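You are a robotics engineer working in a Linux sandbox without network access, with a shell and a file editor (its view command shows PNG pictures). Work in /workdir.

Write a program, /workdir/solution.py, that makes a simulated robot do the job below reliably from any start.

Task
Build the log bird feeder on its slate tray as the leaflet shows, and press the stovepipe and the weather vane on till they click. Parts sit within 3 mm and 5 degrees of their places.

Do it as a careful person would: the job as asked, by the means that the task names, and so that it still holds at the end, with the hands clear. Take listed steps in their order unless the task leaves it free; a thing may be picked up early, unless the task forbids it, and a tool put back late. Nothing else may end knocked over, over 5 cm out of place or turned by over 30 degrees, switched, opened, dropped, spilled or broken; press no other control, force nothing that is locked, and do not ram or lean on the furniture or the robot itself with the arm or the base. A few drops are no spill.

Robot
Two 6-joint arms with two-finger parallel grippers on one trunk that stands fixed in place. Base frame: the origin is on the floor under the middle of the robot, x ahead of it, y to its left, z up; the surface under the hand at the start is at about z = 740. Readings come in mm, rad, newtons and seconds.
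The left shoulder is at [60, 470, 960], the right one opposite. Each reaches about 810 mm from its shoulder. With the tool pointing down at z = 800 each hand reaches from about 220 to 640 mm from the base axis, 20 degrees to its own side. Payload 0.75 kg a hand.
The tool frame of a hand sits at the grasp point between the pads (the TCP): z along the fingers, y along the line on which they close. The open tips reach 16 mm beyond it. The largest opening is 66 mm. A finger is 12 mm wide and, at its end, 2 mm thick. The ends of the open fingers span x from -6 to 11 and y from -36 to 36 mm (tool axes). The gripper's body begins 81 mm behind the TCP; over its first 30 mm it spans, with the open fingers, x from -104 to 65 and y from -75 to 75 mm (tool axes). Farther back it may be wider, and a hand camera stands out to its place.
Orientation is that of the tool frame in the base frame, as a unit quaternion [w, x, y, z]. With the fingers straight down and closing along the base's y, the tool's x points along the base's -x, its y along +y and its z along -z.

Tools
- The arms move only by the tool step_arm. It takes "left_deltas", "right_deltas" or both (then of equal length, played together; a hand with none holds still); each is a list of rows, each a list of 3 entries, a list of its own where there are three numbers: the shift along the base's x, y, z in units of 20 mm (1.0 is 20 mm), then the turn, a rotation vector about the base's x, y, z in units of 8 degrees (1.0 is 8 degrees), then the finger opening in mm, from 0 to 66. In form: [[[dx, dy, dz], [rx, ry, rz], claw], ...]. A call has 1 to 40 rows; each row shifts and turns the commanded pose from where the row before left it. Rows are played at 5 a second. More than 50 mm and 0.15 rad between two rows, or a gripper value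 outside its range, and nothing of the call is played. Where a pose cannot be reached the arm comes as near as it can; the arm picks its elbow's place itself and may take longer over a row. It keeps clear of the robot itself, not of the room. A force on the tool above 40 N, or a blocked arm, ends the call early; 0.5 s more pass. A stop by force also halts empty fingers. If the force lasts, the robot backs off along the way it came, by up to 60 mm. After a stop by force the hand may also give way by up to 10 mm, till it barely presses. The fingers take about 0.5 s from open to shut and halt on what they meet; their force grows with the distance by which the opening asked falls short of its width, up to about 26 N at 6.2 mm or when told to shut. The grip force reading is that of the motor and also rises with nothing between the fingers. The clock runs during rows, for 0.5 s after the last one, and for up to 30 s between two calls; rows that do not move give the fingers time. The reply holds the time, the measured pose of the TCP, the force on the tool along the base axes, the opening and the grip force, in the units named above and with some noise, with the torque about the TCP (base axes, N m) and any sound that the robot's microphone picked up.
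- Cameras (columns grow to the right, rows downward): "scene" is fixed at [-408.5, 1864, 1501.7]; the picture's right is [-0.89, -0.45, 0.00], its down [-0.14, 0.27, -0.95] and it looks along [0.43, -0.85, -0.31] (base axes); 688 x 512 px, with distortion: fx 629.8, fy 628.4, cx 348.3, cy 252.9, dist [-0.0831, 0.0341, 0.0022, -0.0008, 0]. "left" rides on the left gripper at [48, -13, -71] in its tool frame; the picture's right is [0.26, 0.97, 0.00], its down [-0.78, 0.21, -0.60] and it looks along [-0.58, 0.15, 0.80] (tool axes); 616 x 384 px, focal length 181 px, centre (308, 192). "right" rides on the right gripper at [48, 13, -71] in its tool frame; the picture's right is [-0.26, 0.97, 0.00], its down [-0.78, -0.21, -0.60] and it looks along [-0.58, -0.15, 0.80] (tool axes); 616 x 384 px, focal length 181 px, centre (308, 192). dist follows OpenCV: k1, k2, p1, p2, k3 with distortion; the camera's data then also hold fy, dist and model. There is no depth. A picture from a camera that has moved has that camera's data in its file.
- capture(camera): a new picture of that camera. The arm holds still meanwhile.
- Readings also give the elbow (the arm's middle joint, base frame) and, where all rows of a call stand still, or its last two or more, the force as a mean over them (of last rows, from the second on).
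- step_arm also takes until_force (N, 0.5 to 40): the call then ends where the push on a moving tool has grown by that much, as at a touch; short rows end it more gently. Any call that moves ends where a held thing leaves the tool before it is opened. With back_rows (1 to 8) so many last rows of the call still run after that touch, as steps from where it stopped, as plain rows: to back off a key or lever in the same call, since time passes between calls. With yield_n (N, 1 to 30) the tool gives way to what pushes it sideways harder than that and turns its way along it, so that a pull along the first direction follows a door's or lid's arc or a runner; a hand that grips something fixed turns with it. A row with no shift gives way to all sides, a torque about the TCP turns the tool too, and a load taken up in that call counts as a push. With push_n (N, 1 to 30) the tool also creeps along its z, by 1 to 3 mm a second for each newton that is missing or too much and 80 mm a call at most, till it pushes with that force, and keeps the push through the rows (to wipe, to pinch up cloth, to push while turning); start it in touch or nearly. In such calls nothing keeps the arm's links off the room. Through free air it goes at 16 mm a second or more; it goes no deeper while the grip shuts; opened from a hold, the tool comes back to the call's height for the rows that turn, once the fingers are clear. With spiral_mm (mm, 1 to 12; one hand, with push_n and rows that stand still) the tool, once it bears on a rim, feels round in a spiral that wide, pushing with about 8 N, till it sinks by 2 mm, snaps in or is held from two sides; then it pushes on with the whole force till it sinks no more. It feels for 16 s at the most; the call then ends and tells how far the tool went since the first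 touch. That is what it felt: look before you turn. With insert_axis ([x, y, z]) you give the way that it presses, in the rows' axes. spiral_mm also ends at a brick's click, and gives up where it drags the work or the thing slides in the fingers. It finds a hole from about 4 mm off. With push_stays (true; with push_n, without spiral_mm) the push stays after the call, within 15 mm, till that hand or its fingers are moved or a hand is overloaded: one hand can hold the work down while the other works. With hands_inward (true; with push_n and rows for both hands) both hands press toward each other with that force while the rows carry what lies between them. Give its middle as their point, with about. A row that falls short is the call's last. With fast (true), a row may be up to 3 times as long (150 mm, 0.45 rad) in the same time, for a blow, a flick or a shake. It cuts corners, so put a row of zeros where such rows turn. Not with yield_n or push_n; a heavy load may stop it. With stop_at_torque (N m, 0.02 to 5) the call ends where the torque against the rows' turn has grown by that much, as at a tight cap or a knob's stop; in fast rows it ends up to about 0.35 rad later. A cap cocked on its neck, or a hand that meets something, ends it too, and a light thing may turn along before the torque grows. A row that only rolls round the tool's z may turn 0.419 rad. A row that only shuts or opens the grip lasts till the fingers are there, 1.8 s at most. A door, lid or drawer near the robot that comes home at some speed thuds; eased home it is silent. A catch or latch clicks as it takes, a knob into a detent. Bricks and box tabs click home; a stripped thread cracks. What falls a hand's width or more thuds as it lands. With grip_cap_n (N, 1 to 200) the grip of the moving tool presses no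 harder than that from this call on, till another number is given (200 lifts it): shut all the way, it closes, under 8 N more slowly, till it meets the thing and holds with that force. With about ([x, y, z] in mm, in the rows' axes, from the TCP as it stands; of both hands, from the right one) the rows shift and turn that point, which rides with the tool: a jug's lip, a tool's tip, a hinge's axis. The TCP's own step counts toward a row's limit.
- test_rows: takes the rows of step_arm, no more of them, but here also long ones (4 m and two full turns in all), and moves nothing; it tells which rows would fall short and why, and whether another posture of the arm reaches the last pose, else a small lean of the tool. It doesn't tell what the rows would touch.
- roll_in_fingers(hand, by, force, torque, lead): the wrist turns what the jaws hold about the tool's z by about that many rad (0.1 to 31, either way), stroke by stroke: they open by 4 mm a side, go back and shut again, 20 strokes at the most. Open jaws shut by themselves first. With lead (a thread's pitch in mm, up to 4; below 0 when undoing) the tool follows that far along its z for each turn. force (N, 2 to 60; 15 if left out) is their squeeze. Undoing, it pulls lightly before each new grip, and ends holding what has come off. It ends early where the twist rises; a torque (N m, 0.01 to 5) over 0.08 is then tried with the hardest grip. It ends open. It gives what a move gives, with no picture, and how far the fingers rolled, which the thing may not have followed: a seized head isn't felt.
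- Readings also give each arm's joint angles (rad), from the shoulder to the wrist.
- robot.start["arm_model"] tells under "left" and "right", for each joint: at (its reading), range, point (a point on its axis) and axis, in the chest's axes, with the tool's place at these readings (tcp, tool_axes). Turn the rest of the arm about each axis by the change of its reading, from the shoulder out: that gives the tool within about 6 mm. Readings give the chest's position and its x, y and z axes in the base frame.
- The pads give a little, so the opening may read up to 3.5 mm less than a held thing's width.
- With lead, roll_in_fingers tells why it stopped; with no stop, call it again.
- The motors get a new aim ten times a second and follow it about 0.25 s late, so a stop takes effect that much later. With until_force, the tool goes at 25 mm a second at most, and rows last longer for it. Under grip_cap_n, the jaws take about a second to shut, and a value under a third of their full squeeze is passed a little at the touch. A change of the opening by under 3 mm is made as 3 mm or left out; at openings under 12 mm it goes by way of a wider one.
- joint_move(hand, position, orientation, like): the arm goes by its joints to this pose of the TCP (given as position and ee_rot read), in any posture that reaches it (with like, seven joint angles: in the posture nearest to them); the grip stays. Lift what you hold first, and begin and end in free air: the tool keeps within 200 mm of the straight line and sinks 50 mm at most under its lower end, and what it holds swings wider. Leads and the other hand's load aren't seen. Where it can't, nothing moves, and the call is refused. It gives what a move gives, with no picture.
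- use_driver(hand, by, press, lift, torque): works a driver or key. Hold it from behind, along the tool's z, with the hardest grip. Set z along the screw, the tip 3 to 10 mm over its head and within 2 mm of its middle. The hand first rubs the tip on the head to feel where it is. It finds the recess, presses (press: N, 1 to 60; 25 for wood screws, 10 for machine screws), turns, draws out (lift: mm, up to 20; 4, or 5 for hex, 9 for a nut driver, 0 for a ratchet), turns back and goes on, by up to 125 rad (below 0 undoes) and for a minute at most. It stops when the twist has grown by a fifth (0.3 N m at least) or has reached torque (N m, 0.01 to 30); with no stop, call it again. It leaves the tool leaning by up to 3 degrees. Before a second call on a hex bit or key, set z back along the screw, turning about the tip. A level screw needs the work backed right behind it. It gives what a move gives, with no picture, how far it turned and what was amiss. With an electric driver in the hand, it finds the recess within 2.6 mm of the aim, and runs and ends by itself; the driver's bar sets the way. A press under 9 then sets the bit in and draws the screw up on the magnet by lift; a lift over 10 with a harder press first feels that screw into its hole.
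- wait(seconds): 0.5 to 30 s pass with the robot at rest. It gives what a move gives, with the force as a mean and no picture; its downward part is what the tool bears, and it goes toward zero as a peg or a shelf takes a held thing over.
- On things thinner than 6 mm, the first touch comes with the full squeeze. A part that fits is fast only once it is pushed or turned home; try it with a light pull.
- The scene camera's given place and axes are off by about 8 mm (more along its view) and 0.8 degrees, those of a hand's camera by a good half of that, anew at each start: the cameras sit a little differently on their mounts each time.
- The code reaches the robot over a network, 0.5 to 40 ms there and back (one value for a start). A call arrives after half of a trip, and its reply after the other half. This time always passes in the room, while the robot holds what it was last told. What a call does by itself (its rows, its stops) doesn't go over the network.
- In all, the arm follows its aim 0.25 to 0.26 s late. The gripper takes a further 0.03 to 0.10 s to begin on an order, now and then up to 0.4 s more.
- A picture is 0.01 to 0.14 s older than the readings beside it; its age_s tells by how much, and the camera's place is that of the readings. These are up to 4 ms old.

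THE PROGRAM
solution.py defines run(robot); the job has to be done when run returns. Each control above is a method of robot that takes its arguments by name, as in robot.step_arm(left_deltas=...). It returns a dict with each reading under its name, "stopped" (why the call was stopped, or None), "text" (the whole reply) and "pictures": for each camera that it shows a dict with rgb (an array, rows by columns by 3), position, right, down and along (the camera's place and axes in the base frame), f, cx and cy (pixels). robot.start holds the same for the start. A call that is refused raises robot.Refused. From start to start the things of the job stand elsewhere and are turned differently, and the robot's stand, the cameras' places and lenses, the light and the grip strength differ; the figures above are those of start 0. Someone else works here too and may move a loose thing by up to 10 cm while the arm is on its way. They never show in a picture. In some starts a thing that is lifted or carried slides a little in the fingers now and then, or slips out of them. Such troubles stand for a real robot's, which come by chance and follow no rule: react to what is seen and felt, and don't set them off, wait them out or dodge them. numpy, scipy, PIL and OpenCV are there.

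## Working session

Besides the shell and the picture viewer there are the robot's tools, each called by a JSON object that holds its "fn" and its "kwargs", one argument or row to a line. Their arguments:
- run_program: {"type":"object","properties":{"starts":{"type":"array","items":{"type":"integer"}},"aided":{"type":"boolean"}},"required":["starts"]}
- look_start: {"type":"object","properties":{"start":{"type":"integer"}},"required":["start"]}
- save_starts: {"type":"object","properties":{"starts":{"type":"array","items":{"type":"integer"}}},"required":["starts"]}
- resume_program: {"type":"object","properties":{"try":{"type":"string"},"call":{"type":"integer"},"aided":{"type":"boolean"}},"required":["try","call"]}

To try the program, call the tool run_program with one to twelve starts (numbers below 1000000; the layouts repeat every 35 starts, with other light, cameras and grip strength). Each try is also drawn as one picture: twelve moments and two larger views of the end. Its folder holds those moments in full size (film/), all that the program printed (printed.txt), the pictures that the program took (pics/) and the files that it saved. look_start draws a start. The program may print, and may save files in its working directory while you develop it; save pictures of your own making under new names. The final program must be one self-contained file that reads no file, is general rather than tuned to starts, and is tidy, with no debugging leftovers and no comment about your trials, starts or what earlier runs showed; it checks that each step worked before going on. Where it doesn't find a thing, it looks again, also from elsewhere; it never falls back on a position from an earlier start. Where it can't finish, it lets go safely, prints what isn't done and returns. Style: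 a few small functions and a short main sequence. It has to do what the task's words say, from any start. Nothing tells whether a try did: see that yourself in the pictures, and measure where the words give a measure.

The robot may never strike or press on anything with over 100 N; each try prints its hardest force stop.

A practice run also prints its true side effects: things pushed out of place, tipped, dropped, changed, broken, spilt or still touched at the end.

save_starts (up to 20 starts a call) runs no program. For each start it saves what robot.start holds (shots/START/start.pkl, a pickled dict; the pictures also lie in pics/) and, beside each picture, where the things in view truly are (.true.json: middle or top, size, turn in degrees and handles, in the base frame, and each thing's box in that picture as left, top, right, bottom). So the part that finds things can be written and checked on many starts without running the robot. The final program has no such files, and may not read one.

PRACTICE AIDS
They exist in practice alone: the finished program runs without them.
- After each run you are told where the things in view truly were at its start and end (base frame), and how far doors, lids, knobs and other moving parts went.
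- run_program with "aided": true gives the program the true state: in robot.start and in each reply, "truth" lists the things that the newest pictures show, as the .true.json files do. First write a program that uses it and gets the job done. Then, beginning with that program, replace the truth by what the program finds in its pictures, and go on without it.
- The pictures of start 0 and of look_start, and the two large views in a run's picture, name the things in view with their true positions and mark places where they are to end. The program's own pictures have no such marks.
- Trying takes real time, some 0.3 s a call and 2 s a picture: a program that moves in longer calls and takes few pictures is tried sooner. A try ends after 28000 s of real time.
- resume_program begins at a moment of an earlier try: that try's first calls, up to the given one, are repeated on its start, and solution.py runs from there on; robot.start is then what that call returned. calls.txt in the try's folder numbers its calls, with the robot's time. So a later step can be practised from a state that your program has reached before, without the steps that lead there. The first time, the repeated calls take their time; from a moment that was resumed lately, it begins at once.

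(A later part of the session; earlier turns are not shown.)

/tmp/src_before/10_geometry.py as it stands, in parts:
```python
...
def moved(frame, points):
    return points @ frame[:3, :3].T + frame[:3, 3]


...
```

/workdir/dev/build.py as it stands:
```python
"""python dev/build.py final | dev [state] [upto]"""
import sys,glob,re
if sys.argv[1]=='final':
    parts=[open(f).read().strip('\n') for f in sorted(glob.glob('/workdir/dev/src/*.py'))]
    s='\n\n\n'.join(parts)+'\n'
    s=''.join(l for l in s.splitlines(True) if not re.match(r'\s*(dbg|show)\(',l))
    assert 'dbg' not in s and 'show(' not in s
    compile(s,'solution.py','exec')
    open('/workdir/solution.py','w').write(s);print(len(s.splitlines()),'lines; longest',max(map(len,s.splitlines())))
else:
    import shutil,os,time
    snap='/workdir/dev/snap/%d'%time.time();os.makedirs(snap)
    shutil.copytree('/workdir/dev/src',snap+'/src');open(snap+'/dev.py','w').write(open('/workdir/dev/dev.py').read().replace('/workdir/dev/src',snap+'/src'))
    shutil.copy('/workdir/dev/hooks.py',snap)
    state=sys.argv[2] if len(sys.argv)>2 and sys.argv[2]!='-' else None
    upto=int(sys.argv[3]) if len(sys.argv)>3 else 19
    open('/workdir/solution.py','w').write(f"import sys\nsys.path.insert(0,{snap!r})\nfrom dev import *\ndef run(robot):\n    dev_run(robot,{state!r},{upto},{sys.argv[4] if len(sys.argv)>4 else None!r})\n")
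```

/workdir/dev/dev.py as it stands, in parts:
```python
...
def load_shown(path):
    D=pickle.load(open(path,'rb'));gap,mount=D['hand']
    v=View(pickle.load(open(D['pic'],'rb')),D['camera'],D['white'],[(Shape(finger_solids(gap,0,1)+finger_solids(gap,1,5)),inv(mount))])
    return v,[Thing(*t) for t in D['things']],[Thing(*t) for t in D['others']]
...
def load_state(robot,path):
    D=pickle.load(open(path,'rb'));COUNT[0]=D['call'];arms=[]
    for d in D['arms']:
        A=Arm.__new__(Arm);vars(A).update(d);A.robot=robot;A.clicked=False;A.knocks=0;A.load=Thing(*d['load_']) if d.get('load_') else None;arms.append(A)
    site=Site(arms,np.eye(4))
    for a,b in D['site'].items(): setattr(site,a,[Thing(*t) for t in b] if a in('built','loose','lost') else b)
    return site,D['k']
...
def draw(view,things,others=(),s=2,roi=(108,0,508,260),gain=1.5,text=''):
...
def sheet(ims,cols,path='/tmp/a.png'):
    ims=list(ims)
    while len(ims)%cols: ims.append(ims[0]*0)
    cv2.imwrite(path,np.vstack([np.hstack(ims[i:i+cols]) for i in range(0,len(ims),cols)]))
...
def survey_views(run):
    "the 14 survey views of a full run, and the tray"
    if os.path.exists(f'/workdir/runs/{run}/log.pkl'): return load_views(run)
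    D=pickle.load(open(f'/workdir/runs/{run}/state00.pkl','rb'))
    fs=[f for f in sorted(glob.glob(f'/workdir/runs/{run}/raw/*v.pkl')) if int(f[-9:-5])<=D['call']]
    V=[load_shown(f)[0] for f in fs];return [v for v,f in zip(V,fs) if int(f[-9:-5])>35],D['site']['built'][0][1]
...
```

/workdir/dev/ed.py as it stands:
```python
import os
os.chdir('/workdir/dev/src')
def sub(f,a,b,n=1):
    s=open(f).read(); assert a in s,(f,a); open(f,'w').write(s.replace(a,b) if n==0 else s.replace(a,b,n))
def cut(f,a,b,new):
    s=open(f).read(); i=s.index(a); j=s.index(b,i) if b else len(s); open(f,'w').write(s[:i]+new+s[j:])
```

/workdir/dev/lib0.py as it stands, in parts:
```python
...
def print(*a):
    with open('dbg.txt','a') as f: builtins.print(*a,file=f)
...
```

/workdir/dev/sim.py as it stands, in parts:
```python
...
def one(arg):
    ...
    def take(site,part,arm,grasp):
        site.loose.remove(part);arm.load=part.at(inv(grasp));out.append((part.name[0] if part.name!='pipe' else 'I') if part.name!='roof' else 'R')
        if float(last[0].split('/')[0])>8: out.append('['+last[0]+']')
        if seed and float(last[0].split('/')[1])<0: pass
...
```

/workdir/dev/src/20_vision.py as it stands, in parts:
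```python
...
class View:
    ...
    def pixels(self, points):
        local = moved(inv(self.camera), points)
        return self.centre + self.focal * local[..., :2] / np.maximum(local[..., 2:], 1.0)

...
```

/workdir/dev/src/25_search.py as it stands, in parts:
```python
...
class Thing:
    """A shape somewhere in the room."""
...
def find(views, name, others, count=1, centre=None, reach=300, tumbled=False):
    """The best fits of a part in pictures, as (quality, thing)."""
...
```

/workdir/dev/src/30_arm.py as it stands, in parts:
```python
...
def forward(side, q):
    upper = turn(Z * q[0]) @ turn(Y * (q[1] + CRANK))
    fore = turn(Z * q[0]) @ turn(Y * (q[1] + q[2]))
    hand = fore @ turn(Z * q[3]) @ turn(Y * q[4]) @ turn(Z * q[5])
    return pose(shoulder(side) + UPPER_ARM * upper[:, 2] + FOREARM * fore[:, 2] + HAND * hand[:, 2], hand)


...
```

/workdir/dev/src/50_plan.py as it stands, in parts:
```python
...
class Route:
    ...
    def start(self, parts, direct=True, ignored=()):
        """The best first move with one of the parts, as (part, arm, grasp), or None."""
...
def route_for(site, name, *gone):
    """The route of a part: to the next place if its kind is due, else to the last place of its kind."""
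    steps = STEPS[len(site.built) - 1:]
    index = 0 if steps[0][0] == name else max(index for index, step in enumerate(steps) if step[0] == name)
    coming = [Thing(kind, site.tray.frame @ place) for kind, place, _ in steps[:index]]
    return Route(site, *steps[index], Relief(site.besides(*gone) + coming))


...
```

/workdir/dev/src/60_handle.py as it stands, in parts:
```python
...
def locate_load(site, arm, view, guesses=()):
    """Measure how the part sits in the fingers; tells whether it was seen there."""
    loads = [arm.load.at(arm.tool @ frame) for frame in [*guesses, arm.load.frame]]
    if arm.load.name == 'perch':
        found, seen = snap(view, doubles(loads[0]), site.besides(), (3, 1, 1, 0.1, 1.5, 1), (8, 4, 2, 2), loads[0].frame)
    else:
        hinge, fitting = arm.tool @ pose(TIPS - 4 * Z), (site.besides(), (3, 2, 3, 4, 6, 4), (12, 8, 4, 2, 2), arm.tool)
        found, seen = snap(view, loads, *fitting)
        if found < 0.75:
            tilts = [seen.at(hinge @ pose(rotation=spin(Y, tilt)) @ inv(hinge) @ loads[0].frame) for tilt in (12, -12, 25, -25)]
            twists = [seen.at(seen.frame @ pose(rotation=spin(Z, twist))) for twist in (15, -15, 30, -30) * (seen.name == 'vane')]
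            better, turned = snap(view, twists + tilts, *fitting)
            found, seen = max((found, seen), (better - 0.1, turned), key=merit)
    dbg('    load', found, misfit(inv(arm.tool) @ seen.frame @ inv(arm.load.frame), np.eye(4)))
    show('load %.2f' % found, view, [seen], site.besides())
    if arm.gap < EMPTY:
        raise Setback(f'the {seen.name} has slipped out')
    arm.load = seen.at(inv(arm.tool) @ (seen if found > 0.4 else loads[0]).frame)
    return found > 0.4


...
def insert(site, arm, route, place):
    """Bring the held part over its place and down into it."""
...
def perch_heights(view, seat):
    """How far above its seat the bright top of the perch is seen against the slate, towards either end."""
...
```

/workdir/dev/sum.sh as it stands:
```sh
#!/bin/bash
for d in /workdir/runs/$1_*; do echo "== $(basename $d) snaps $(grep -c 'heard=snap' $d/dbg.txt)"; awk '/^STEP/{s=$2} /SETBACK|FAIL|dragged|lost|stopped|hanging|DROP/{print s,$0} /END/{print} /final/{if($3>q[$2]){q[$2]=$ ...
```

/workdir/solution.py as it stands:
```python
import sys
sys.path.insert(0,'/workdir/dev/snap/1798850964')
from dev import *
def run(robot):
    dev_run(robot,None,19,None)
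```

```bash
cd /workdir/dev; cat > e_.py <<'E'
from ed import *
sub('60_handle.py',"(better - 0.1, turned)","(better - 0.2, turned)")
sub('../sim.py',"site.loose.remove(part);arm.load=part.at(inv(grasp));","site.tried.append((part.name,arm,grasp));site.loose.remove(part);arm.load=part.at(inv(grasp));")
E
python e_.py; cd ..; cat > /tmp/mk.py <<'E'
import pickle,glob
for run in glob.glob('/workdir/runs/03[789]_*'):
    D=pickle.load(open(run+'/state00.pkl','rb'));n=int(run.split('start')[1])%35
    import os
    if not os.path.exists(f'/workdir/dev/layout{n}.pkl'): pickle.dump(D['site']['built']+D['site']['loose'],open(f'/workdir/dev/layout{n}.pkl','wb'));print(n)
E
python /tmp/mk.py; OMP_NUM_THREADS=1 timeout 570 python dev/sim.py 1
```

```text
23
22
31
27
34
25
32
18
19
24
 0  21s p g>p[9.9/2.7]>p l l s s l l s s l l s s g r R I v>v  | 
 1  22s p p l l s s l l s s l l[10.3/4.1] s s[13.5/7.8]>s g r R I v[18.9/5.3]>v>v  | 
 2  13s p p l l s s l l s s l l s s g r R I v[14.9/3.1]>v>v  | 
 3  18s p p>p l>l l s s l l s s l l s s[11.5/4.4]>s g r R I v>v  | 
 4  21s p p>p l l s s l l s s l l[16.2/4.8]^l s>s s g r R I v[11.9/1.1]>v>v  | 
 5  12s p p[8.5/4.0] l l s s l l s s l l s s g r R I v>v  | 
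 6  10s p p l l s s l l s s l l s s g r R>R I v>v  | 
 7  21s p p>p l l s s l l s s l l s>s s[10.1/4.1]>s g r R I v[8.8/1.9]>v  | 
 8  13s p p l l s s l l s s l l[8.3/4.0] s s g r R I v[15.9/4.3]>v>v  | 
 9  33s p p l>l l s s l>l l s>s s l>l l s>s s[14.7/6.4]>s g r R I v>v  | 
10  16s p p[10.1/4.1]>p l l s s l l s s l l[13.4/6.4]>l s s g r R I v>v  | 
11  15s p p[16.3/8.3]>p l l s s l l s s l l s s[9.1/4.0] g r R I v[13.8/1.7]>v>v  | 
12  14s p p l l s s l l s s l l s s g r R I[11.5/4.3]>I v>v  | 
13  12s p p l l s s l l s s l l s s g>g r R I v>v  | 
14  28s p p l>l l s s l>l l s s l>l l s>s s[15.3/9.1]>s g r R I v[13.6/3.1]>v>v  | 
15  39s p p l>l>l l[9.4/1.5]>l s s l>l l>l s s l>l l>l s>s s[11.4/5.9]>s g r R I v[13.8/3.3]>v>v  | 
16  22s p p[9.1/4.1]>p l l s s l l s>s s l l s>s s g r R I v[16.1/5.3]>v>v  | 
17  17s p p l l s s l l s s l l s s[9.4/2.1]>s g r R I v[14.3/3.1]>v>v  | 
18  11s p p l l s s l l s s l l s s[8.2/2.7] g r R I v>v  | 
19  19s p p l l s s l l s s l l s[10.0/5.8]>s s[12.3/6.8]>s g r R I v>v  | 
20  41s D40 p p l l s s l l s s l l s[9.6/4.1]>D100 s s g r R>R I[20.0/10.9] v>v  | 
21  16s p p>p l l s s l l s s l l s s[8.9/4.1] g>g r R>R I v[9.8/1.9]>v  | 
22  19s p p>p l l s s l l s s l l s>s s g r R I v[14.9/4.3]>v>v  | 
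23  15s p p l l s s l l s s l l s s[15.2/9.1]>s g r R I[12.2/5.1]>I v>v  | 
24  12s p p[10.7/3.4] l l s s l l s s l l s s g r R I v[13.4/2.3]>v>v  | 
25  11s p p l l s s l l s s l l s s g r R I v>v  | 
26  25s p p[9.5/4.4]>p l l s s l l s>s s l l s>s s[12.1/5.8]>s g r R I[11.0/4.3]>I v>v  | 
27  17s p p l l s s l l s s l l s s g r R I v[14.3/1.9]>v>v  | 
28  14s p p[11.3/4.8]>p l l s s l l s s l l[9.4/2.7] s s g r R>R I v[8.3/1.9]>v  | 
29  22s p p l[8.2/2.3] l s s l l s>s s l l s>s s>s g r R>R I v>v  | 
30  10s p p l l s s l l s s l l s s g r R I v[8.8/1.9]>v  | 
31  10s p p l l s s l l s s l l s s g r R I v>v  | 
32  20s p p l l s s l l s s l l s>s s[13.1/6.6]>s g r R I v[9.4/1.9]>v  | 
33  20s p p l l s s l l s s l l s[11.7/4.2]>s s[11.5/5.9]>s g r R I v[22.9/8.3]>v>v  | 
34  15s p p l l s s l l s s l[8.5/2.7] l[10.8/5.9]>l s s g r R I v>v  | 
```

```bash
cd /workdir; rm -f dbg.txt; python dev/build.py dev
```

```text
(no output)
```

{"fn": "run_program", "kwargs": {
  "starts": [34,4,64,1001,1015,1017,1018,1020,1022,1026,1030,1031]
}}

```text
start 34: the program ran to its end; ended at 1334 s after 600 calls; force stops 0; side effects: none; picture: runs/040_start34/film.png
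truly, at the start (base frame, mm): birch perch middle [255.0, 23.0, 746.0], turned 23.0 degrees; birch perch middle [518.0, -274.0, 746.0], turned 81.0 degrees; long log middle [206.0, 210.0, 752.0], turned -95.0 degrees; long log middle [279.0, 355.0, 752.0], turned -93.0 degrees; short log middle [251.0, -97.0, 752.0], turned 148.0 degrees; short log middle [273.0, 159.0, 752.0], turned -85.0 degrees; long log middle [335.0, 329.0, 752.0], turned -87.0 degrees; long log middle [395.0, 330.0, 752.0], turned -101.0 degrees; short log middle [327.0, 189.0, 752.0], turned -95.0 degrees; short log middle [379.0, 186.0, 752.0], turned -81.0 degrees; long log middle [709.0, 243.0, 752.0], turned -65.0 degrees; long log middle [474.0, 308.0, 752.0], turned -71.0 degrees; short log middle [463.0, 138.0, 752.0], turned -55.0 degrees; short log middle [581.0, 199.0, 752.0], turned 115.0 degrees; red gable middle [371.0, -257.0, 789.0], turned -122.0 degrees; green gable middle [462.0, -276.0, 789.0], turned -81.0 degrees
truly, at the end (base frame, mm): birch perch middle [405.0, -145.0, 776.0], turned 0.0 degrees; birch perch middle [405.0, 41.0, 776.0], turned 180.0 degrees; long log middle [372.0, -52.0, 813.0], turned 90.0 degrees; long log middle [372.0, -53.0, 789.0], turned 90.0 degrees; short log middle [405.0, -98.0, 778.0], turned -180.0 degrees; short log middle [406.0, -98.0, 801.0], turned -179.0 degrees; long log middle [372.0, -52.0, 766.0], turned 90.0 degrees; long log middle [441.0, -53.0, 766.0], turned -90.0 degrees; short log middle [406.0, -8.0, 778.0], turned -180.0 degrees; long log middle [442.0, -52.0, 813.0], turned -90.0 degrees; long log middle [442.0, -53.0, 789.0], turned 90.0 degrees; short log middle [406.0, -98.0, 825.0], turned 1.0 degrees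; red gable middle [371.0, -52.0, 875.0], turned -90.0 degrees; green gable middle [441.0, -52.0, 875.0], turned 90.0 degrees; shingled roof middle [406.0, -52.0, 882.0], turned -90.0 degrees; stovepipe middle [441.0, -52.0, 936.0], turned 155.0 degrees

start 4: the simulator could not run this start; take another

start 64: the simulator could not run this start; take another

start 1001: the simulator could not run this start; take another

start 1015: the program did not end by itself; ended at 148 s after 64 calls; force stops 0; side effects: none; picture: runs/040_start1015/film.png
truly, at the start (base frame, mm): birch perch middle [348.0, -11.0, 746.0], turned -175.0 degrees; birch perch middle [645.0, -123.0, 746.0], turned -91.0 degrees; long log middle [316.0, 353.0, 752.0], turned -72.0 degrees; long log middle [388.0, 350.0, 752.0], turned -94.0 degrees; short log middle [340.0, 234.0, 752.0], turned 178.0 degrees; short log middle [319.0, 80.0, 752.0], turned 108.0 degrees; long log middle [437.0, 363.0, 752.0], turned -95.0 degrees; long log middle [491.0, 365.0, 752.0], turned -92.0 degrees; short log middle [436.0, 204.0, 752.0], turned -90.0 degrees; short log middle [518.0, 217.0, 752.0], turned -47.0 degrees; long log middle [562.0, 489.0, 752.0], turned -159.0 degrees; long log middle [657.0, 404.0, 752.0], turned -3.0 degrees; short log middle [647.0, 322.0, 752.0], turned -179.0 degrees; short log middle [634.0, 120.0, 752.0], turned 101.0 degrees; red gable middle [504.0, -202.0, 789.0], turned -83.0 degrees; green gable middle [593.0, -194.0, 789.0], turned -91.0 degrees
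truly, at the end (base frame, mm): birch perch middle [348.0, -11.0, 746.0], turned -175.0 degrees; birch perch middle [645.0, -123.0, 746.0], turned -91.0 degrees; long log middle [316.0, 353.0, 752.0], turned -72.0 degrees; long log middle [388.0, 350.0, 752.0], turned -94.0 degrees; short log middle [340.0, 234.0, 752.0], turned 178.0 degrees; short log middle [319.0, 80.0, 752.0], turned 108.0 degrees; long log middle [437.0, 363.0, 752.0], turned -95.0 degrees; long log middle [491.0, 365.0, 752.0], turned -92.0 degrees; short log middle [436.0, 204.0, 752.0], turned -90.0 degrees; short log middle [518.0, 217.0, 752.0], turned -47.0 degrees; long log middle [562.0, 489.0, 752.0], turned -159.0 degrees; long log middle [657.0, 404.0, 752.0], turned -3.0 degrees; short log middle [647.0, 322.0, 752.0], turned -179.0 degrees; short log middle [634.0, 120.0, 752.0], turned 101.0 degrees; red gable middle [504.0, -202.0, 789.0], turned -83.0 degrees; green gable middle [593.0, -194.0, 789.0], turned -91.0 degrees

start 1017: the program ran to its end; ended at 1353 s after 580 calls; force stops 0; side effects: none; picture: runs/040_start1017/film.png
truly, at the start (base frame, mm): birch perch middle [258.0, 23.0, 746.0], turned -111.0 degrees; birch perch middle [324.0, 80.0, 746.0], turned 81.0 degrees; long log middle [267.0, 429.0, 752.0], turned -84.0 degrees; long log middle [315.0, 432.0, 752.0], turned -89.0 degrees; short log middle [258.0, 273.0, 752.0], turned -113.0 degrees; short log middle [324.0, 225.0, 752.0], turned -94.0 degrees; long log middle [361.0, 404.0, 752.0], turned -95.0 degrees; long log middle [441.0, 399.0, 752.0], turned -88.0 degrees; short log middle [391.0, 254.0, 752.0], turned -74.0 degrees; short log middle [591.0, 130.0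, 752.0], turned -47.0 degrees; long log middle [543.0, 446.0, 752.0], turned 84.0 degrees; long log middle [542.0, 288.0, 752.0], turned -93.0 degrees; short log middle [453.0, 248.0, 752.0], turned -83.0 degrees; short log middle [642.0, 396.0, 752.0], turned 82.0 degrees; red gable middle [459.0, -147.0, 789.0], turned -91.0 degrees; green gable middle [516.0, -164.0, 789.0], turned -88.0 degrees
truly, at the end (base frame, mm): birch perch middle [455.0, 142.0, 776.0], turned 179.0 degrees; birch perch middle [451.0, -45.0, 776.0], turned -1.0 degrees; long log middle [418.0, 49.0, 813.0], turned 89.0 degrees; long log middle [489.0, 48.0, 813.0], turned 89.0 degrees; short log middle [452.0, 3.0, 825.0], turned -1.0 degrees; short log middle [452.0, 3.0, 778.0], turned 179.0 degrees; long log middle [418.0, 49.0, 789.0], turned 89.0 degrees; long log middle [418.0, 49.0, 766.0], turned -91.0 degrees; short log middle [454.0, 93.0, 778.0], turned 179.0 degrees; short log middle [453.0, 93.0, 801.0], turned -1.0 degrees; long log middle [488.0, 48.0, 766.0], turned 89.0 degrees; long log middle [488.0, 47.0, 789.0], turned -91.0 degrees; short log middle [452.0, 3.0, 801.0], turned 179.0 degrees; short log middle [454.0, 94.0, 825.0], turned -1.0 degrees; red gable middle [418.0, 49.0, 875.0], turned -90.0 degrees; green gable middle [489.0, 48.0, 875.0], turned -91.0 degrees

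start 1018: the program ran to its end; ended at 1525 s after 660 calls; force stops 0; side effects: none; picture: runs/040_start1018/film.png
truly, at the start (base frame, mm): birch perch middle [358.0, -109.0, 746.0], turned -88.0 degrees; birch perch middle [324.0, -29.0, 746.0], turned -87.0 degrees; long log middle [268.0, 316.0, 752.0], turned -78.0 degrees; long log middle [331.0, 346.0, 752.0], turned -90.0 degrees; short log middle [247.0, -100.0, 752.0], turned -105.0 degrees; short log middle [276.0, 142.0, 752.0], turned 43.0 degrees; long log middle [392.0, 339.0, 752.0], turned -85.0 degrees; long log middle [446.0, 271.0, 752.0], turned -85.0 degrees; short log middle [380.0, 147.0, 752.0], turned -108.0 degrees; short log middle [602.0, -43.0, 752.0], turned 57.0 degrees; long log middle [498.0, 315.0, 752.0], turned -90.0 degrees; long log middle [555.0, 315.0, 752.0], turned -88.0 degrees; short log middle [713.0, 238.0, 752.0], turned -75.0 degrees; short log middle [611.0, 138.0, 752.0], turned -77.0 degrees; red gable middle [475.0, -253.0, 789.0], turned -90.0 degrees; green gable middle [613.0, -246.0, 789.0], turned -84.0 degrees
truly, at the end (base frame, mm): birch perch middle [454.0, 47.0, 776.0], turned -1.0 degrees; birch perch middle [451.0, -139.0, 776.0], turned 179.0 degrees; long log middle [487.0, -46.0, 789.0], turned 89.0 degrees; long log middle [418.0, -44.0, 789.0], turned 89.0 degrees; short log middle [452.0, -90.0, 825.0], turned -1.0 degrees; short log middle [453.0, 0.0, 778.0], turned 179.0 degrees; long log middle [417.0, -44.0, 766.0], turned 89.0 degrees; long log middle [487.0, -46.0, 813.0], turned -91.0 degrees; short log middle [453.0, -90.0, 801.0], turned 179.0 degrees; short log middle [452.0, -90.0, 778.0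], turned -1.0 degrees; long log middle [487.0, -46.0, 766.0], turned -91.0 degrees; long log middle [417.0, -44.0, 813.0], turned -91.0 degrees; short log middle [453.0, 0.0, 825.0], turned -1.0 degrees; short log middle [453.0, 0.0, 801.0], turned -1.0 degrees; red gable middle [418.0, -45.0, 875.0], turned 89.0 degrees; shingled roof middle [454.0, -46.0, 882.0], turned -91.0 degrees

start 1020: the simulator could not run this start; take another

start 1022: the program ran to its end; ended at 2418 s after 1096 calls; force stops 0; side effects: feeder roof on the floor; picture: runs/040_start1022/film.png
truly, at the start (base frame, mm): birch perch middle [474.0, -223.0, 746.0], turned -90.0 degrees; birch perch middle [392.0, -21.0, 746.0], turned -91.0 degrees; long log middle [317.0, 362.0, 752.0], turned -75.0 degrees; long log middle [418.0, 386.0, 752.0], turned -84.0 degrees; short log middle [311.0, 184.0, 752.0], turned -79.0 degrees; short log middle [379.0, 175.0, 752.0], turned -103.0 degrees; long log middle [492.0, 483.0, 752.0], turned 96.0 degrees; long log middle [524.0, 204.0, 752.0], turned 110.0 degrees; short log middle [458.0, 219.0, 752.0], turned -93.0 degrees; short log middle [719.0, 352.0, 752.0], turned 94.0 degrees; long log middle [651.0, 334.0, 752.0], turned 93.0 degrees; long log middle [547.0, 425.0, 752.0], turned 93.0 degrees; short log middle [316.0, -6.0, 752.0], turned -77.0 degrees; short log middle [631.0, 190.0, 752.0], turned -93.0 degrees; red gable middle [519.0, -221.0, 789.0], turned -92.0 degrees; green gable middle [565.0, -200.0, 789.0], turned -93.0 degrees
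truly, at the end (base frame, mm): birch perch middle [489.0, 102.0, 776.0], turned 4.0 degrees; birch perch middle [502.0, -83.0, 776.0], turned 4.0 degrees; long log middle [459.0, 7.0, 789.0], turned 94.0 degrees; long log middle [451.0, 6.0, 817.0], turned 105.0 degrees; short log middle [491.0, 54.0, 801.0], turned -175.0 degrees; short log middle [497.0, -35.0, 801.0], turned 4.0 degrees; short log middle [491.0, 54.0, 778.0], turned -176.0 degrees; short log middle [491.0, 55.0, 832.0], turned -175.0 degrees; long log middle [459.0, 8.0, 766.0], turned 94.0 degrees; short log middle [498.0, -36.0, 778.0], turned -176.0 degrees; short log middle [497.0, -35.0, 826.0], turned 5.0 degrees; red gable middle [465.0, 4.0, 881.0], turned -87.0 degrees; green gable middle [530.0, 10.0, 877.0], turned -86.0 degrees; shingled roof middle [360.0, 35.0, 32.0], turned -97.0 degrees; stovepipe middle [626.0, -294.0, 751.0], turned -66.0 degrees; fish weather vane middle [602.0, -388.0, 748.0], turned -57.0 degrees
FAILURE no roof was found

start 1026: the program ran to its end; ended at 1355 s after 548 calls; force stops 0; side effects: none; picture: runs/040_start1026/film.png
truly, at the start (base frame, mm): birch perch middle [352.0, -39.0, 746.0], turned -23.0 degrees; birch perch middle [651.0, -74.0, 746.0], turned 97.0 degrees; long log middle [428.0, 533.0, 752.0], turned 106.0 degrees; long log middle [380.0, 372.0, 752.0], turned -88.0 degrees; short log middle [315.0, 315.0, 752.0], turned -74.0 degrees; short log middle [356.0, 175.0, 752.0], turned 14.0 degrees; long log middle [437.0, 378.0, 752.0], turned -81.0 degrees; long log middle [497.0, 370.0, 752.0], turned -98.0 degrees; short log middle [316.0, 71.0, 752.0], turned 101.0 degrees; short log middle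 [425.0, 250.0, 752.0], turned -13.0 degrees; long log middle [554.0, 404.0, 752.0], turned -87.0 degrees; long log middle [615.0, 375.0, 752.0], turned -93.0 degrees; short log middle [703.0, 374.0, 752.0], turned -89.0 degrees; short log middle [551.0, 205.0, 752.0], turned -81.0 degrees; red gable middle [509.0, -254.0, 789.0], turned -96.0 degrees; green gable middle [559.0, -223.0, 789.0], turned -87.0 degrees
truly, at the end (base frame, mm): birch perch middle [504.0, -93.0, 776.0], turned 0.0 degrees; birch perch middle [673.0, -69.0, 746.0], turned 109.0 degrees; long log middle [428.0, 533.0, 752.0], turned 106.0 degrees; long log middle [380.0, 372.0, 752.0], turned -88.0 degrees; short log middle [315.0, 315.0, 752.0], turned -74.0 degrees; short log middle [356.0, 175.0, 752.0], turned 14.0 degrees; long log middle [437.0, 378.0, 752.0], turned -81.0 degrees; long log middle [497.0, 370.0, 752.0], turned -98.0 degrees; short log middle [316.0, 71.0, 752.0], turned 101.0 degrees; short log middle [425.0, 250.0, 752.0], turned -13.0 degrees; long log middle [554.0, 404.0, 752.0], turned -87.0 degrees; long log middle [615.0, 375.0, 752.0], turned -93.0 degrees; short log middle [703.0, 374.0, 752.0], turned -89.0 degrees; short log middle [551.0, 205.0, 752.0], turned -81.0 degrees; red gable middle [509.0, -254.0, 789.0], turned -96.0 degrees; green gable middle [269.0, -106.0, 789.0], turned -10.0 degrees
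FAILURE no perch was found

start 1030: the simulator could not run this start; take another

start 1031: the simulator could not run this start; take another
```

```bash
cd /workdir; df -h /workdir /tmp | cat; free -m; du -sh runs; ls -d runs/040*; for s in 1015 4 64 1001; do echo "-- $s"; tail -5 runs/040_start$s/printed.txt 2>/dev/null| cut -c1-300; tail -4 runs/040_start$s/dbg.txt 2>/dev/null | cut -c1-200; done; dev/sum.sh 040 30
```

```text
Filesystem      Size  Used Avail Use% Mounted on
/dev/vda        252G   14G   68G  17% /
/dev/vda        252G   14G   68G  17% /
               total        used        free      shared  buff/cache   available
Mem:            3984         405        2829          13        1017        3579
Swap:              0           0           0
13G	runs
runs/040_start1001
runs/040_start1015
runs/040_start1017
runs/040_start1018
runs/040_start1020
runs/040_start1022
runs/040_start1026
runs/040_start1030
runs/040_start1031
runs/040_start34
runs/040_start4
runs/040_start64
-- 1015
   search leaflet 14 ((0.54 (714.00 -119.00)))
   search roof 14 ((0.77 (367.00 -311.00)))
   search red gable 14 ((0.73 (504.00 -203.00)) (0.33 (657.00 402.00)))
   search green gable 14 ((0.88 (590.00 -196.00)) (0.37 (657.00 402.00)))
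-- 4
   search roof 14 ((1.02 (447.00 -494.00)))
   search red gable 14 ((0.79 (420.00 -278.00)) (0.37 (254.00 300.00)))
   search green gable 14 ((0.82 (593.00 -143.00)) (0.42 (253.00 300.00)))
   search long log 14 ((1.10 (319.00 322.00)) (1.08 (254.00 300.00)) (1.08 (464.00 317.00)) (1.08 (400.00 331.00)) (0.99 (551.00 280.00)) (0.95 (624.00 120.00)) (0.46 (746.00 227.00)))
-- 64
mounts ([4.9 4.5 4.4 4.4 4.4 4.4 4.4 4.4] [-4.9 -5.0 -4.9 -4.9 -4.8 -4.6 -4.9 -5.0])
calibrated 14 [506.4 -5.0 754.0] 0.02 ([0.2 0.4 -0.6 -1.2 -0.8 2.5] [1.0 0.1 0.1 -3.7 -1.0 -2.7])
   search leaflet 14 ((0.58 (750.00 -105.00)))
-- 1001
   search green gable 14 ((0.80 (584.00 -153.00)) (0.21 (417.00 415.00)))
   search long log 14 ((1.08 (417.00 416.00)) (1.03 (573.00 307.00)) (0.96 (504.00 433.00)) (0.91 (309.00 423.00)) (0.89 (561.00 418.00)) (0.84 (660.00 510.00)) (0.71 (622.00 -600.00)))
   search short log 14 ((1.09 (467.00 234.00)) (1.07 (353.00 116.00)) (1.07 (303.00 245.00)) (1.06 (663.00 218.00)) (1.01 (713.00 380.00)) (0.96 (358.00 262.00)) (0.58 (241.00 -426.00)))
   search perch 14 ((0.73 (321.00 -22.00)) (0.53 (453.00 -140.00)) (0.37 (469.00 -73.00)))
== 040_start1001 snaps 0
== 040_start1015 snaps 0
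== 040_start1017 snaps 2
1 0 SETBACK the perch does not lie in its cradles
1 0 SETBACK the perch has moved
1 0 SETBACK the perch does not lie in its cradles
1 2 lost long log [540.5 289.4 750.9]
1 2 SETBACK the long log is not where it was
1 2 hanging 0.12 [0.5 -0.4 37.9 -7.0 0.8 -0.3]
1 2 hanging 0.24 [-0.1 -0.1 29.4 -5.7 -0.7 -0.5]
1 18 SETBACK the vane has moved
1 END call 574 t 2804 cpu 188
1  final vane 0.88 [-0.5 -0.3 0.2 -0.0 0.1 -1.9]
1  final pipe 0.59 [0.2 -0.1 0.0 0.0 0.8 0.0]
1  final roof 0.88 [-0.3 0.8 0.8 -0.8 -0.4 0.4]
== 040_start1018 snaps 2
3 0 SETBACK the perch does not lie in its cradles
1 18 SETBACK the vane has moved
1 END call 653 t 3345 cpu 190
1  final vane 0.90 [0.5 0.0 -0.2 -0.2 -0.1 1.4]
1  final pipe 0.71 [-0.3 0.5 -0.5 -0.3 0.1 0.0]
1  final roof 0.91 [0.2 -0.6 0.2 0.6 -0.2 0.2]
== 040_start1020 snaps 0
== 040_start1022 snaps 0
2 1 SETBACK the perch does not lie in its cradles
1 2 [194] stopped=stopped in row 6 (left hand): the held thing left the tool; the commanded pose is now the meas
1 2 SETBACK stopped in row 6 (left hand): the held thing left the tool; the commanded pose is now the measured o
1 2 hanging 0.10 [-0.2 -0.0 11.6 0.4 -2.8 0.4]
1 2 hanging 0.20 [-9.5 -0.3 8.6 0.2 -0.4 0.4]
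1 5 SETBACK the short log is not where it was
1 8 SETBACK the short log has moved
1 11 hanging 0.50 [0.8 -0.4 -3.0 -4.7 -1.4 1.8]
1 13 hanging 1.09 [0.4 0.5 6.0 1.3 7.2 -1.2]
1 13 hanging 1.00 [0.7 -0.2 5.5 0.6 7.1 -0.4]
1 13 hanging 1.03 [0.4 0.1 5.9 0.9 7.2 -0.3]
1 13 hanging 1.02 [0.2 -0.4 5.4 -0.8 7.3 0.5]
1 13 hanging 1.02 [0.5 0.2 5.7 0.5 6.9 -0.5]
1 13 hanging 0.98 [0.2 -0.3 5.7 -0.8 7.3 0.1]
1 13 hanging 1.00 [0.4 1.0 5.8 1.9 7.0 0.4]
1 13 hanging 1.05 [-0.1 0.5 5.9 -0.6 7.2 1.0]
1 13 hanging 1.03 [0.6 0.8 5.9 1.7 6.9 -0.1]
1 13 hanging 1.06 [-0.1 0.3 5.9 -0.4 6.8 0.3]
2 14 SETBACK the tray was not in its place
1 14 hanging 0.95 [0.1 -0.2 1.1 6.5 -1.1 0.3]
1 15 SETBACK the red gable has slipped out
1 15 hanging 0.10 [1.5 1.7 1.0 3.1 -1.3 -1.0]
1 15 hanging 0.08 [-1.6 -0.1 0.8 5.2 -5.3 -0.3]
1 15 SETBACK the red gable is not on its pins
1 15 hanging 0.85 [-0.9 -1.0 6.1 3.9 -5.4 0.3]
1 15 hanging 0.89 [-0.0 -0.5 6.1 4.0 -5.2 -0.2]
6 15 SETBACK the red gable is not on its pins
1 15 hanging 0.85 [-0.8 -0.7 6.3 6.9 -4.4 -0.1]
1 15 hanging 0.94 [-0.3 -0.3 6.1 7.3 -4.6 -0.5]
1 15 hanging 1.00 [1.2 -0.9 6.1 6.8 -4.9 -0.1]
== 040_start1026 snaps 0
1 1 lost perch [656.6 -76.2 746.0]
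1 1 SETBACK the perch is not where it was
1 1 hanging 0.08 [0.0 -0.1 2.8 0.2 -0.1 0.1]
1 1 hanging 0.02 [0.3 -2.2 1.8 0.5 -3.1 -1.0]
1 1 [103] stopped=stopped in row 4 (right hand): the held thing left the tool; the commanded pose is now the mea
1 1 SETBACK stopped in row 4 (right hand): the held thing left the tool; the commanded pose is now the measured 
1 1 SETBACK the perch is not where it was
1 1 lost perch [693.5 36.2 746.7]
1 1 SETBACK no perch can be reached
1 1 hanging 0.07 [0.1 0.2 6.4 -0.2 -4.1 0.4]
1 1 hanging 0.03 [1.5 -4.1 10.0 0.7 1.4 0.8]
1 1 lost perch [676.2 -80.7 742.9]
1 1 SETBACK no perch can be reached
1 1 hanging 0.01 [-0.0 -0.1 12.2 -0.0 0.6 0.0]
1 1 hanging 0.02 [0.0 0.2 11.5 0.0 1.7 -0.1]
1 1 lost perch [418.5 628.4 746.4]
1 1 SETBACK the perch is not where it was
1 1 hanging 0.01 [0.1 -0.1 5.0 0.0 -1.3 -0.1]
1 1 hanging 0.02 [0.1 0.3 11.6 0.1 1.6 -0.3]
2 1 SETBACK the fingers missed the perch
1 1 lost perch [675.6 -79.1 746.1]
1 1 SETBACK the perch is not where it was
1 1 hanging 0.09 [0.1 0.3 5.4 0.2 -4.4 0.5]
1 1 hanging 0.02 [0.2 -1.9 2.0 0.3 -2.4 -0.6]
1 1 lost perch [469.6 625.3 746.4]
1 1 SETBACK the perch is not where it was
1 1 hanging 0.01 [0.3 -0.4 8.0 0.0 -3.5 0.2]
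1 1 hanging 0.02 [-0.0 0.1 11.4 -0.1 1.8 -0.3]
1 1 FAILURE no perch was found
== 040_start1030 snaps 0
== 040_start1031 snaps 0
== 040_start34 snaps 2
1 17 SETBACK the pipe is not on its pins
1 END call 593 t 3660 cpu 183
1  final vane 0.77 [-0.4 -0.3 -0.4 -0.3 -0.2 -2.8]
1  final pipe 0.57 [-0.2 -0.5 -0.6 0.3 -1.0 0.1]
1  final roof 0.78 [0.2 0.1 -0.5 -0.2 -0.1 -0.0]
== 040_start4 snaps 0
== 040_start64 snaps 0
```

```bash
cd /workdir; dmesg 2>/dev/null | grep -i -E "oom|killed" | tail -5 | cut -c1-220; cat > /tmp/t1.py <<'E'
import sys,resource; sys.path.insert(0,'/workdir/dev')
from dev import *
m=lambda t:print(t,resource.getrusage(0).ru_maxrss//1024,'MB')
m('import')
V,tray=survey_views('040_start1017');m('views');known=[Thing('tray',tray)]
for name,n in KIT.items():
    R=find(V,name,known,n+1);known+=[t for q,t in R[:n]];m(name)
del V
site,k=load_state(None,'/workdir/runs/040_start1017/state01.pkl')
for name in ('perch','long log','vane'):
    r=route_for(site,name);r.start([t for t in site.loose if t.name==name],direct=False);m('route '+name)
E
OMP_NUM_THREADS=1 python /tmp/t1.py; rm -f dbg.txt; awk '/STEP 0/{f=1} /STEP 1 /{f=0} f' runs/040_start1018/dbg.txt | cut -c1-130 | grep -v sight | head -70
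```

```text
import 96 MB
views 176 MB
leaflet 382 MB
roof 382 MB
red gable 383 MB
green gable 383 MB
long log 383 MB
short log 383 MB
perch 383 MB
pipe 383 MB
vane 383 MB
route perch 383 MB
route long log 420 MB
route vane 420 MB
STEP 0 perch call 65 t 955 cpu 93
  start short log [601.2 -45.0 751.9] right cost 11.5 grasp 3.9 staged
    look 1.04 [-0.9 0.5 -0.5 0.0 0.1 -0.2]
      settle [0.7 1.8 0.7] 3.70
      settle [1.3 -0.3 0.9] 2.80
    gap 24.40 [0.7 1.7 0.3 -0.2 0.4 -0.1]
    load 1.06 [1.2 2.1 -0.6 0.1 -0.5 0.2]
  stage [294.8 -442.3 751.8] -162.33
    load 1.10 [0.0 0.0 -0.1 0.3 -0.0 -0.0]
      settle [-0.2 1.5 0.4] 7.50
  start perch [323.7 -28.5 745.9] right cost 0.0 grasp 0.0 direct
    look 0.85 [-0.2 0.6 -1.2 -0.0 0.3 0.2]
      settle [0.4 -0.6 0.0] 4.40
    gap 10.90 [-0.2 0.1 0.4 0.1 0.1 -0.0]
    load 0.90 [1.1 0.1 -0.2 0.1 0.5 -0.1]
    load 0.96 [0.5 0.0 0.5 0.0 0.2 0.5]
      settle [-0.9 -0.2 -1.3] 6.10
      settle [0.4 0.2 -0.6] 3.80
    nudged -1 right [-3.9 -1.1 -1.1 -0.1 0.1 0.3]
    perch [5.5 5.5]
      settle [1.4 -0.1 -1.1] 3.90
    nudged 1 right [1.5 -0.2 3.5 0.4 -0.5 0.1]
    perch [5.8 5.5]
  SETBACK the perch does not lie in its cradles
  start perch [453.7 -145.2 776.0] right cost 2.9 grasp 0.0 direct
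    look 0.95 [-0.6 2.0 2.5 0.0 -0.3 -0.2]
      settle [2.7 0.2 -0.2] 3.60
      settle [1.7 0.8 0.4] 2.50
      settle [0.1 -0.2 -0.0] 3.00
    gap 13.00 [0.5 0.5 -0.6 -0.2 -0.2 -0.2]
    load 0.82 [0.1 0.0 -1.7 -0.2 -0.8 -0.6]
    load 0.86 [-0.4 0.5 -0.7 -0.0 0.6 0.8]
      settle [0.5 -0.4 -1.2] 5.30
      settle [0.7 -0.2 -1.1] 4.30
    nudged -1 right [-3.8 -0.7 -1.0 -0.2 0.3 0.5]
    perch [5.5 5.8]
      settle [1.1 0.7 -0.9] 4.00
    nudged 1 right [0.2 0.5 3.4 0.2 -0.6 0.0]
    perch [5.5 5.8]
  SETBACK the perch does not lie in its cradles
  start perch [453.7 -145.2 776.0] right cost 4.1 grasp 0.0 direct
    look 0.96 [0.9 2.3 2.4 0.0 -0.1 -0.2]
      settle [-0.3 -0.7 -0.7] 3.40
    gap 12.70 [-0.7 -0.4 0.6 -0.3 0.0 -0.1]
    load 0.94 [-1.1 -0.5 -1.8 -0.3 1.2 -0.1]
    load 0.96 [-0.3 0.1 -0.8 0.0 0.7 0.2]
      settle [0.5 -0.5 -1.5] 5.30
      settle [0.5 1.0 -0.1] 3.90
    nudged -1 right [-4.1 0.2 0.5 -0.3 0.4 0.4]
    perch [10.2 4.8]
      settle [0.4 0.2 -0.8] 4.30
    nudged -1.00 right [-3.9 -1.2 0.3 0.1 0.4 0.1]
    perch [10.0 4.5]
  SETBACK the perch does not lie in its cradles
  start perch [453.2 -143.3 776.0] right cost 4.0 grasp 2.0 direct
    look 0.92 [0.6 1.7 0.7 0.0 0.3 -1.7]
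      settle [1.6 0.0 -0.6] 3.60
      settle [1.4 2.0 0.6] 2.20
      settle [0.5 0.8 -0.1] 2.30
    gap 10.90 [0.1 -0.9 -0.2 0.2 0.1 -0.1]
    load 0.69 [0.8 -4.1 -0.3 -11.8 0.3 -0.4]
    load 0.99 [0.1 0.0 -1.2 0.0 1.7 -0.0]
      settle [0.2 0.2 -1.4] 4.00
      settle [0.6 0.2 -0.6] 4.10
    nudged -1 right [-0.9 -2.2 -0.8 -0.1 0.0 -0.0]
    perch [1.8 1.5]
```

```bash
cd /workdir; ls runs/040_start1018/shown | grep -E "perch.jpg" | tr '\n' ' '; cat > /tmp/t1.py <<'E'
import sys; sys.path.insert(0,'/workdir/dev')
from dev import *
fs=sorted(glob.glob('/workdir/runs/040_start1018/shown/*perch.pkl'))
ims=[]
for f in [fs[0],fs[1],fs[4],fs[6]]:
    v,T,O=load_shown(f);c=v.pixels(T[-1].heart);x0,y0=int(np.clip(c[0]-80,0,456)),int(np.clip(c[1]-50,0,284))
    ims.append(draw(v,[],O,s=4,roi=(x0,y0,x0+160,y0+100),gain=1.2,text=f[-14:-4]+str(perch_heights(v,T[-1].frame))))
sheet(ims,2)
E
python /tmp/t1.py; grep -h "    perch \[" runs/03[789]_*/dbg.txt runs/040*/dbg.txt | tr -d '[]' | awk '{printf "%s/%s ",$2,$3}'
```

```text
0097_perch.jpg 0104_perch.jpg 0126_perch.jpg 0133_perch.jpg 0153_perch.jpg 0160_perch.jpg 0182_perch.jpg 0204_perch.jpg 1.2/1.5 7.8/3.8 2.0/2.0 3.5/8.2 1.5/1.8 1.5/1.2 2.2/2.2 3.2/10.0 1.0/1.8 1.5/1.5 1.5/1.5 6.2/6.0 6.0/6.0 2.5/2.5 1.8/2.2 1.8/1.8 5.0/11.5 2.2/2.0 1.5/2.0 2.5/2.2 1.8/2.0 2.2/1.0 2.0/1.0 1.8/1.8 2.0/1.8 1.5/1.8 2.2/1.5 2.0/1.8 1.8/2.2 1.8/1.5 1.5/2.0 10.2/4.2 1.2/1.2 1.5/2.0 2.5/1.8 2.2/1.5 2.0/1.8 5.5/5.8 6.0/5.8 -3.0/nan -4.2/nan 2.2/2.5 1.2/1.0 1.2/1.8 1.2/1.0 1.5/2.0 2.5/2.5 1.8/1.5 2.2/1.5 2.5/2.2 1.2/1.2 2.0/2.2 2.5/2.8 1.8/1.8 2.5/3.0 1.8/2.2 1.8/2.2 nan/5.0 nan/4.2 3.8/9.5 1.5/1.8 2.2/1.8 nan/4.5 nan/2.8 6.0/5.2 6.0/5.5 1.8/1.2 1.2/1.2 5.5/5.5 5.8/5.5 5.5/5.8 5.5/5.8 10.2/4.8 10.0/4.5 1.8/1.5 2.0/1.8 2.2/1.5 6.5/3.5 7.5/4.0 11.0/4.5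 10.5/4.8 2.0/1.5 2.2/1.8 2.0/2.0 1.5/1.8 
```

View /tmp/a.png

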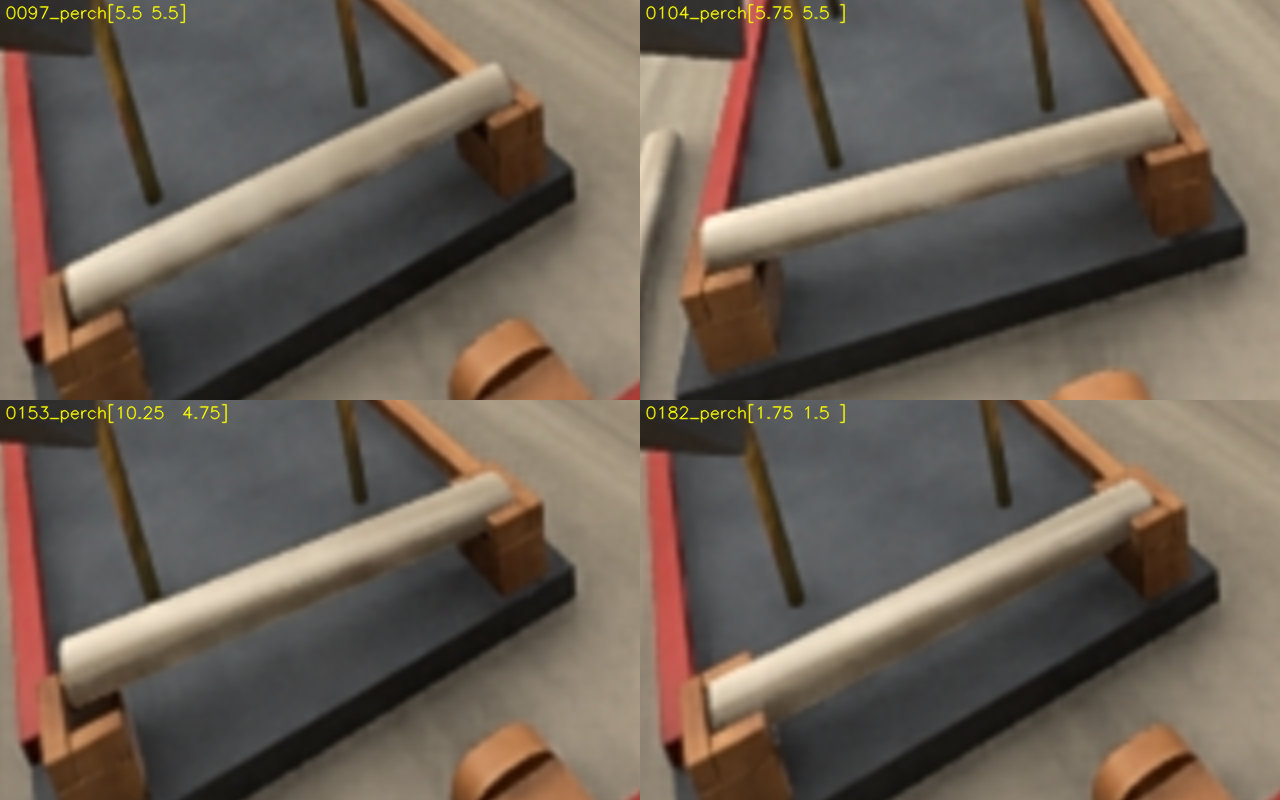

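```bash
cd /workdir; cat > /tmp/t1.py <<'E'
import sys; sys.path.insert(0,'/workdir/dev')
from dev import *
R=[]
for run in sorted(glob.glob('/workdir/runs/03[5789]_*')+glob.glob('/workdir/runs/040_*')):
    if not os.path.exists(run+'/trace.pkl') or not os.path.exists(run+'/state00.pkl'): continue
    site,k=load_state(None,run+'/state00.pkl');A={a.side:a for a in site.arms}
    tr=pickle.load(open(run+'/trace.pkl','rb'));P=sorted(glob.glob(run+'/shown/*perch.pkl'))
    for t,n in zip(tr,tr[1:]):
        if 7<t['gap']<14 and n['gap']>t['gap']+6 and n['side']==t['side'] and np.allclose(n['aim'],t['aim']):
            T=forward(t['side'],t['read']+A[t['side']].offsets);L=inv(site.tray.frame)@T
            f=[p for p in P if 0<int(p[-14:-10])-t['call']<14]
            if f and abs(abs(moved(L,TIPS)[1])-93)<15:
                v,S,O=load_shown(f[0]);h=perch_heights(v,S[-1].frame)
                R.append((abs(np.degrees(np.arcsin(T[2,1]))),t['gap'],*h))
R=np.array(sorted(R))
print(' | '.join('%.0f g%.1f %.0f/%.0f'%tuple(r) for r in R))
E
python /tmp/t1.py
```

```text
11 g10.8 5/12 | 11 g10.9 2/2 | 12 g10.9 3/10 | 12 g10.9 2/2 | 12 g10.9 1/1 | 12 g10.9 2/2 | 12 g12.9 3/3 | 12 g10.9 2/3 | 12 g10.9 2/2 | 12 g10.9 2/2 | 12 g10.8 2/2 | 12 g10.8 2/2 | 12 g10.7 2/2 | 12 g10.8 2/2 | 12 g10.8 2/2 | 12 g8.6 -3/nan | 12 g11.0 2/2 | 12 g10.8 2/1 | 12 g10.9 2/2 | 12 g10.9 2/2 | 12 g10.8 2/2 | 12 g10.9 2/2 | 12 g10.9 2/2 | 12 g10.9 2/2 | 12 g10.9 4/8 | 12 g10.8 2/2 | 12 g10.9 2/2 | 12 g10.9 2/2 | 12 g11.0 2/2 | 12 g10.9 2/2 | 12 g10.9 2/2 | 12 g11.0 nan/5 | 12 g10.9 2/2 | 12 g10.9 2/2 | 12 g10.9 10/5 | 12 g10.9 1/2 | 12 g10.9 2/2 | 12 g10.8 2/2 | 12 g10.9 2/2 | 12 g10.7 2/2 | 12 g10.9 6/6 | 12 g10.9 2/2 | 12 g11.0 2/2 | 12 g13.0 6/6 | 12 g10.7 1/2 | 12 g10.9 2/2 | 12 g10.7 2/3 | 12 g10.8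 2/2 | 12 g10.7 2/1 | 12 g10.7 nan/4 | 12 g10.8 1/1 | 12 g10.8 2/2 | 12 g11.0 2/2 | 12 g12.9 2/2 | 12 g10.9 2/1 | 12 g10.7 1/1 | 12 g10.9 2/1 | 12 g10.8 2/2 | 12 g11.0 4/10 | 12 g10.9 10/4 | 12 g10.6 2/2 | 12 g10.9 2/2 | 12 g10.9 6/6 | 12 g12.8 6/5 | 24 g10.7 1/1 | 24 g11.0 11/4 | 24 g10.8 2/2 | 24 g10.8 2/2 | 24 g10.6 2/2 | 24 g10.8 2/2 | 24 g10.9 8/4 | 24 g11.0 6/4 | 24 g10.9 2/2 | 24 g10.8 6/6 | 24 g10.9 1/1 | 24 g10.7 2/2
```

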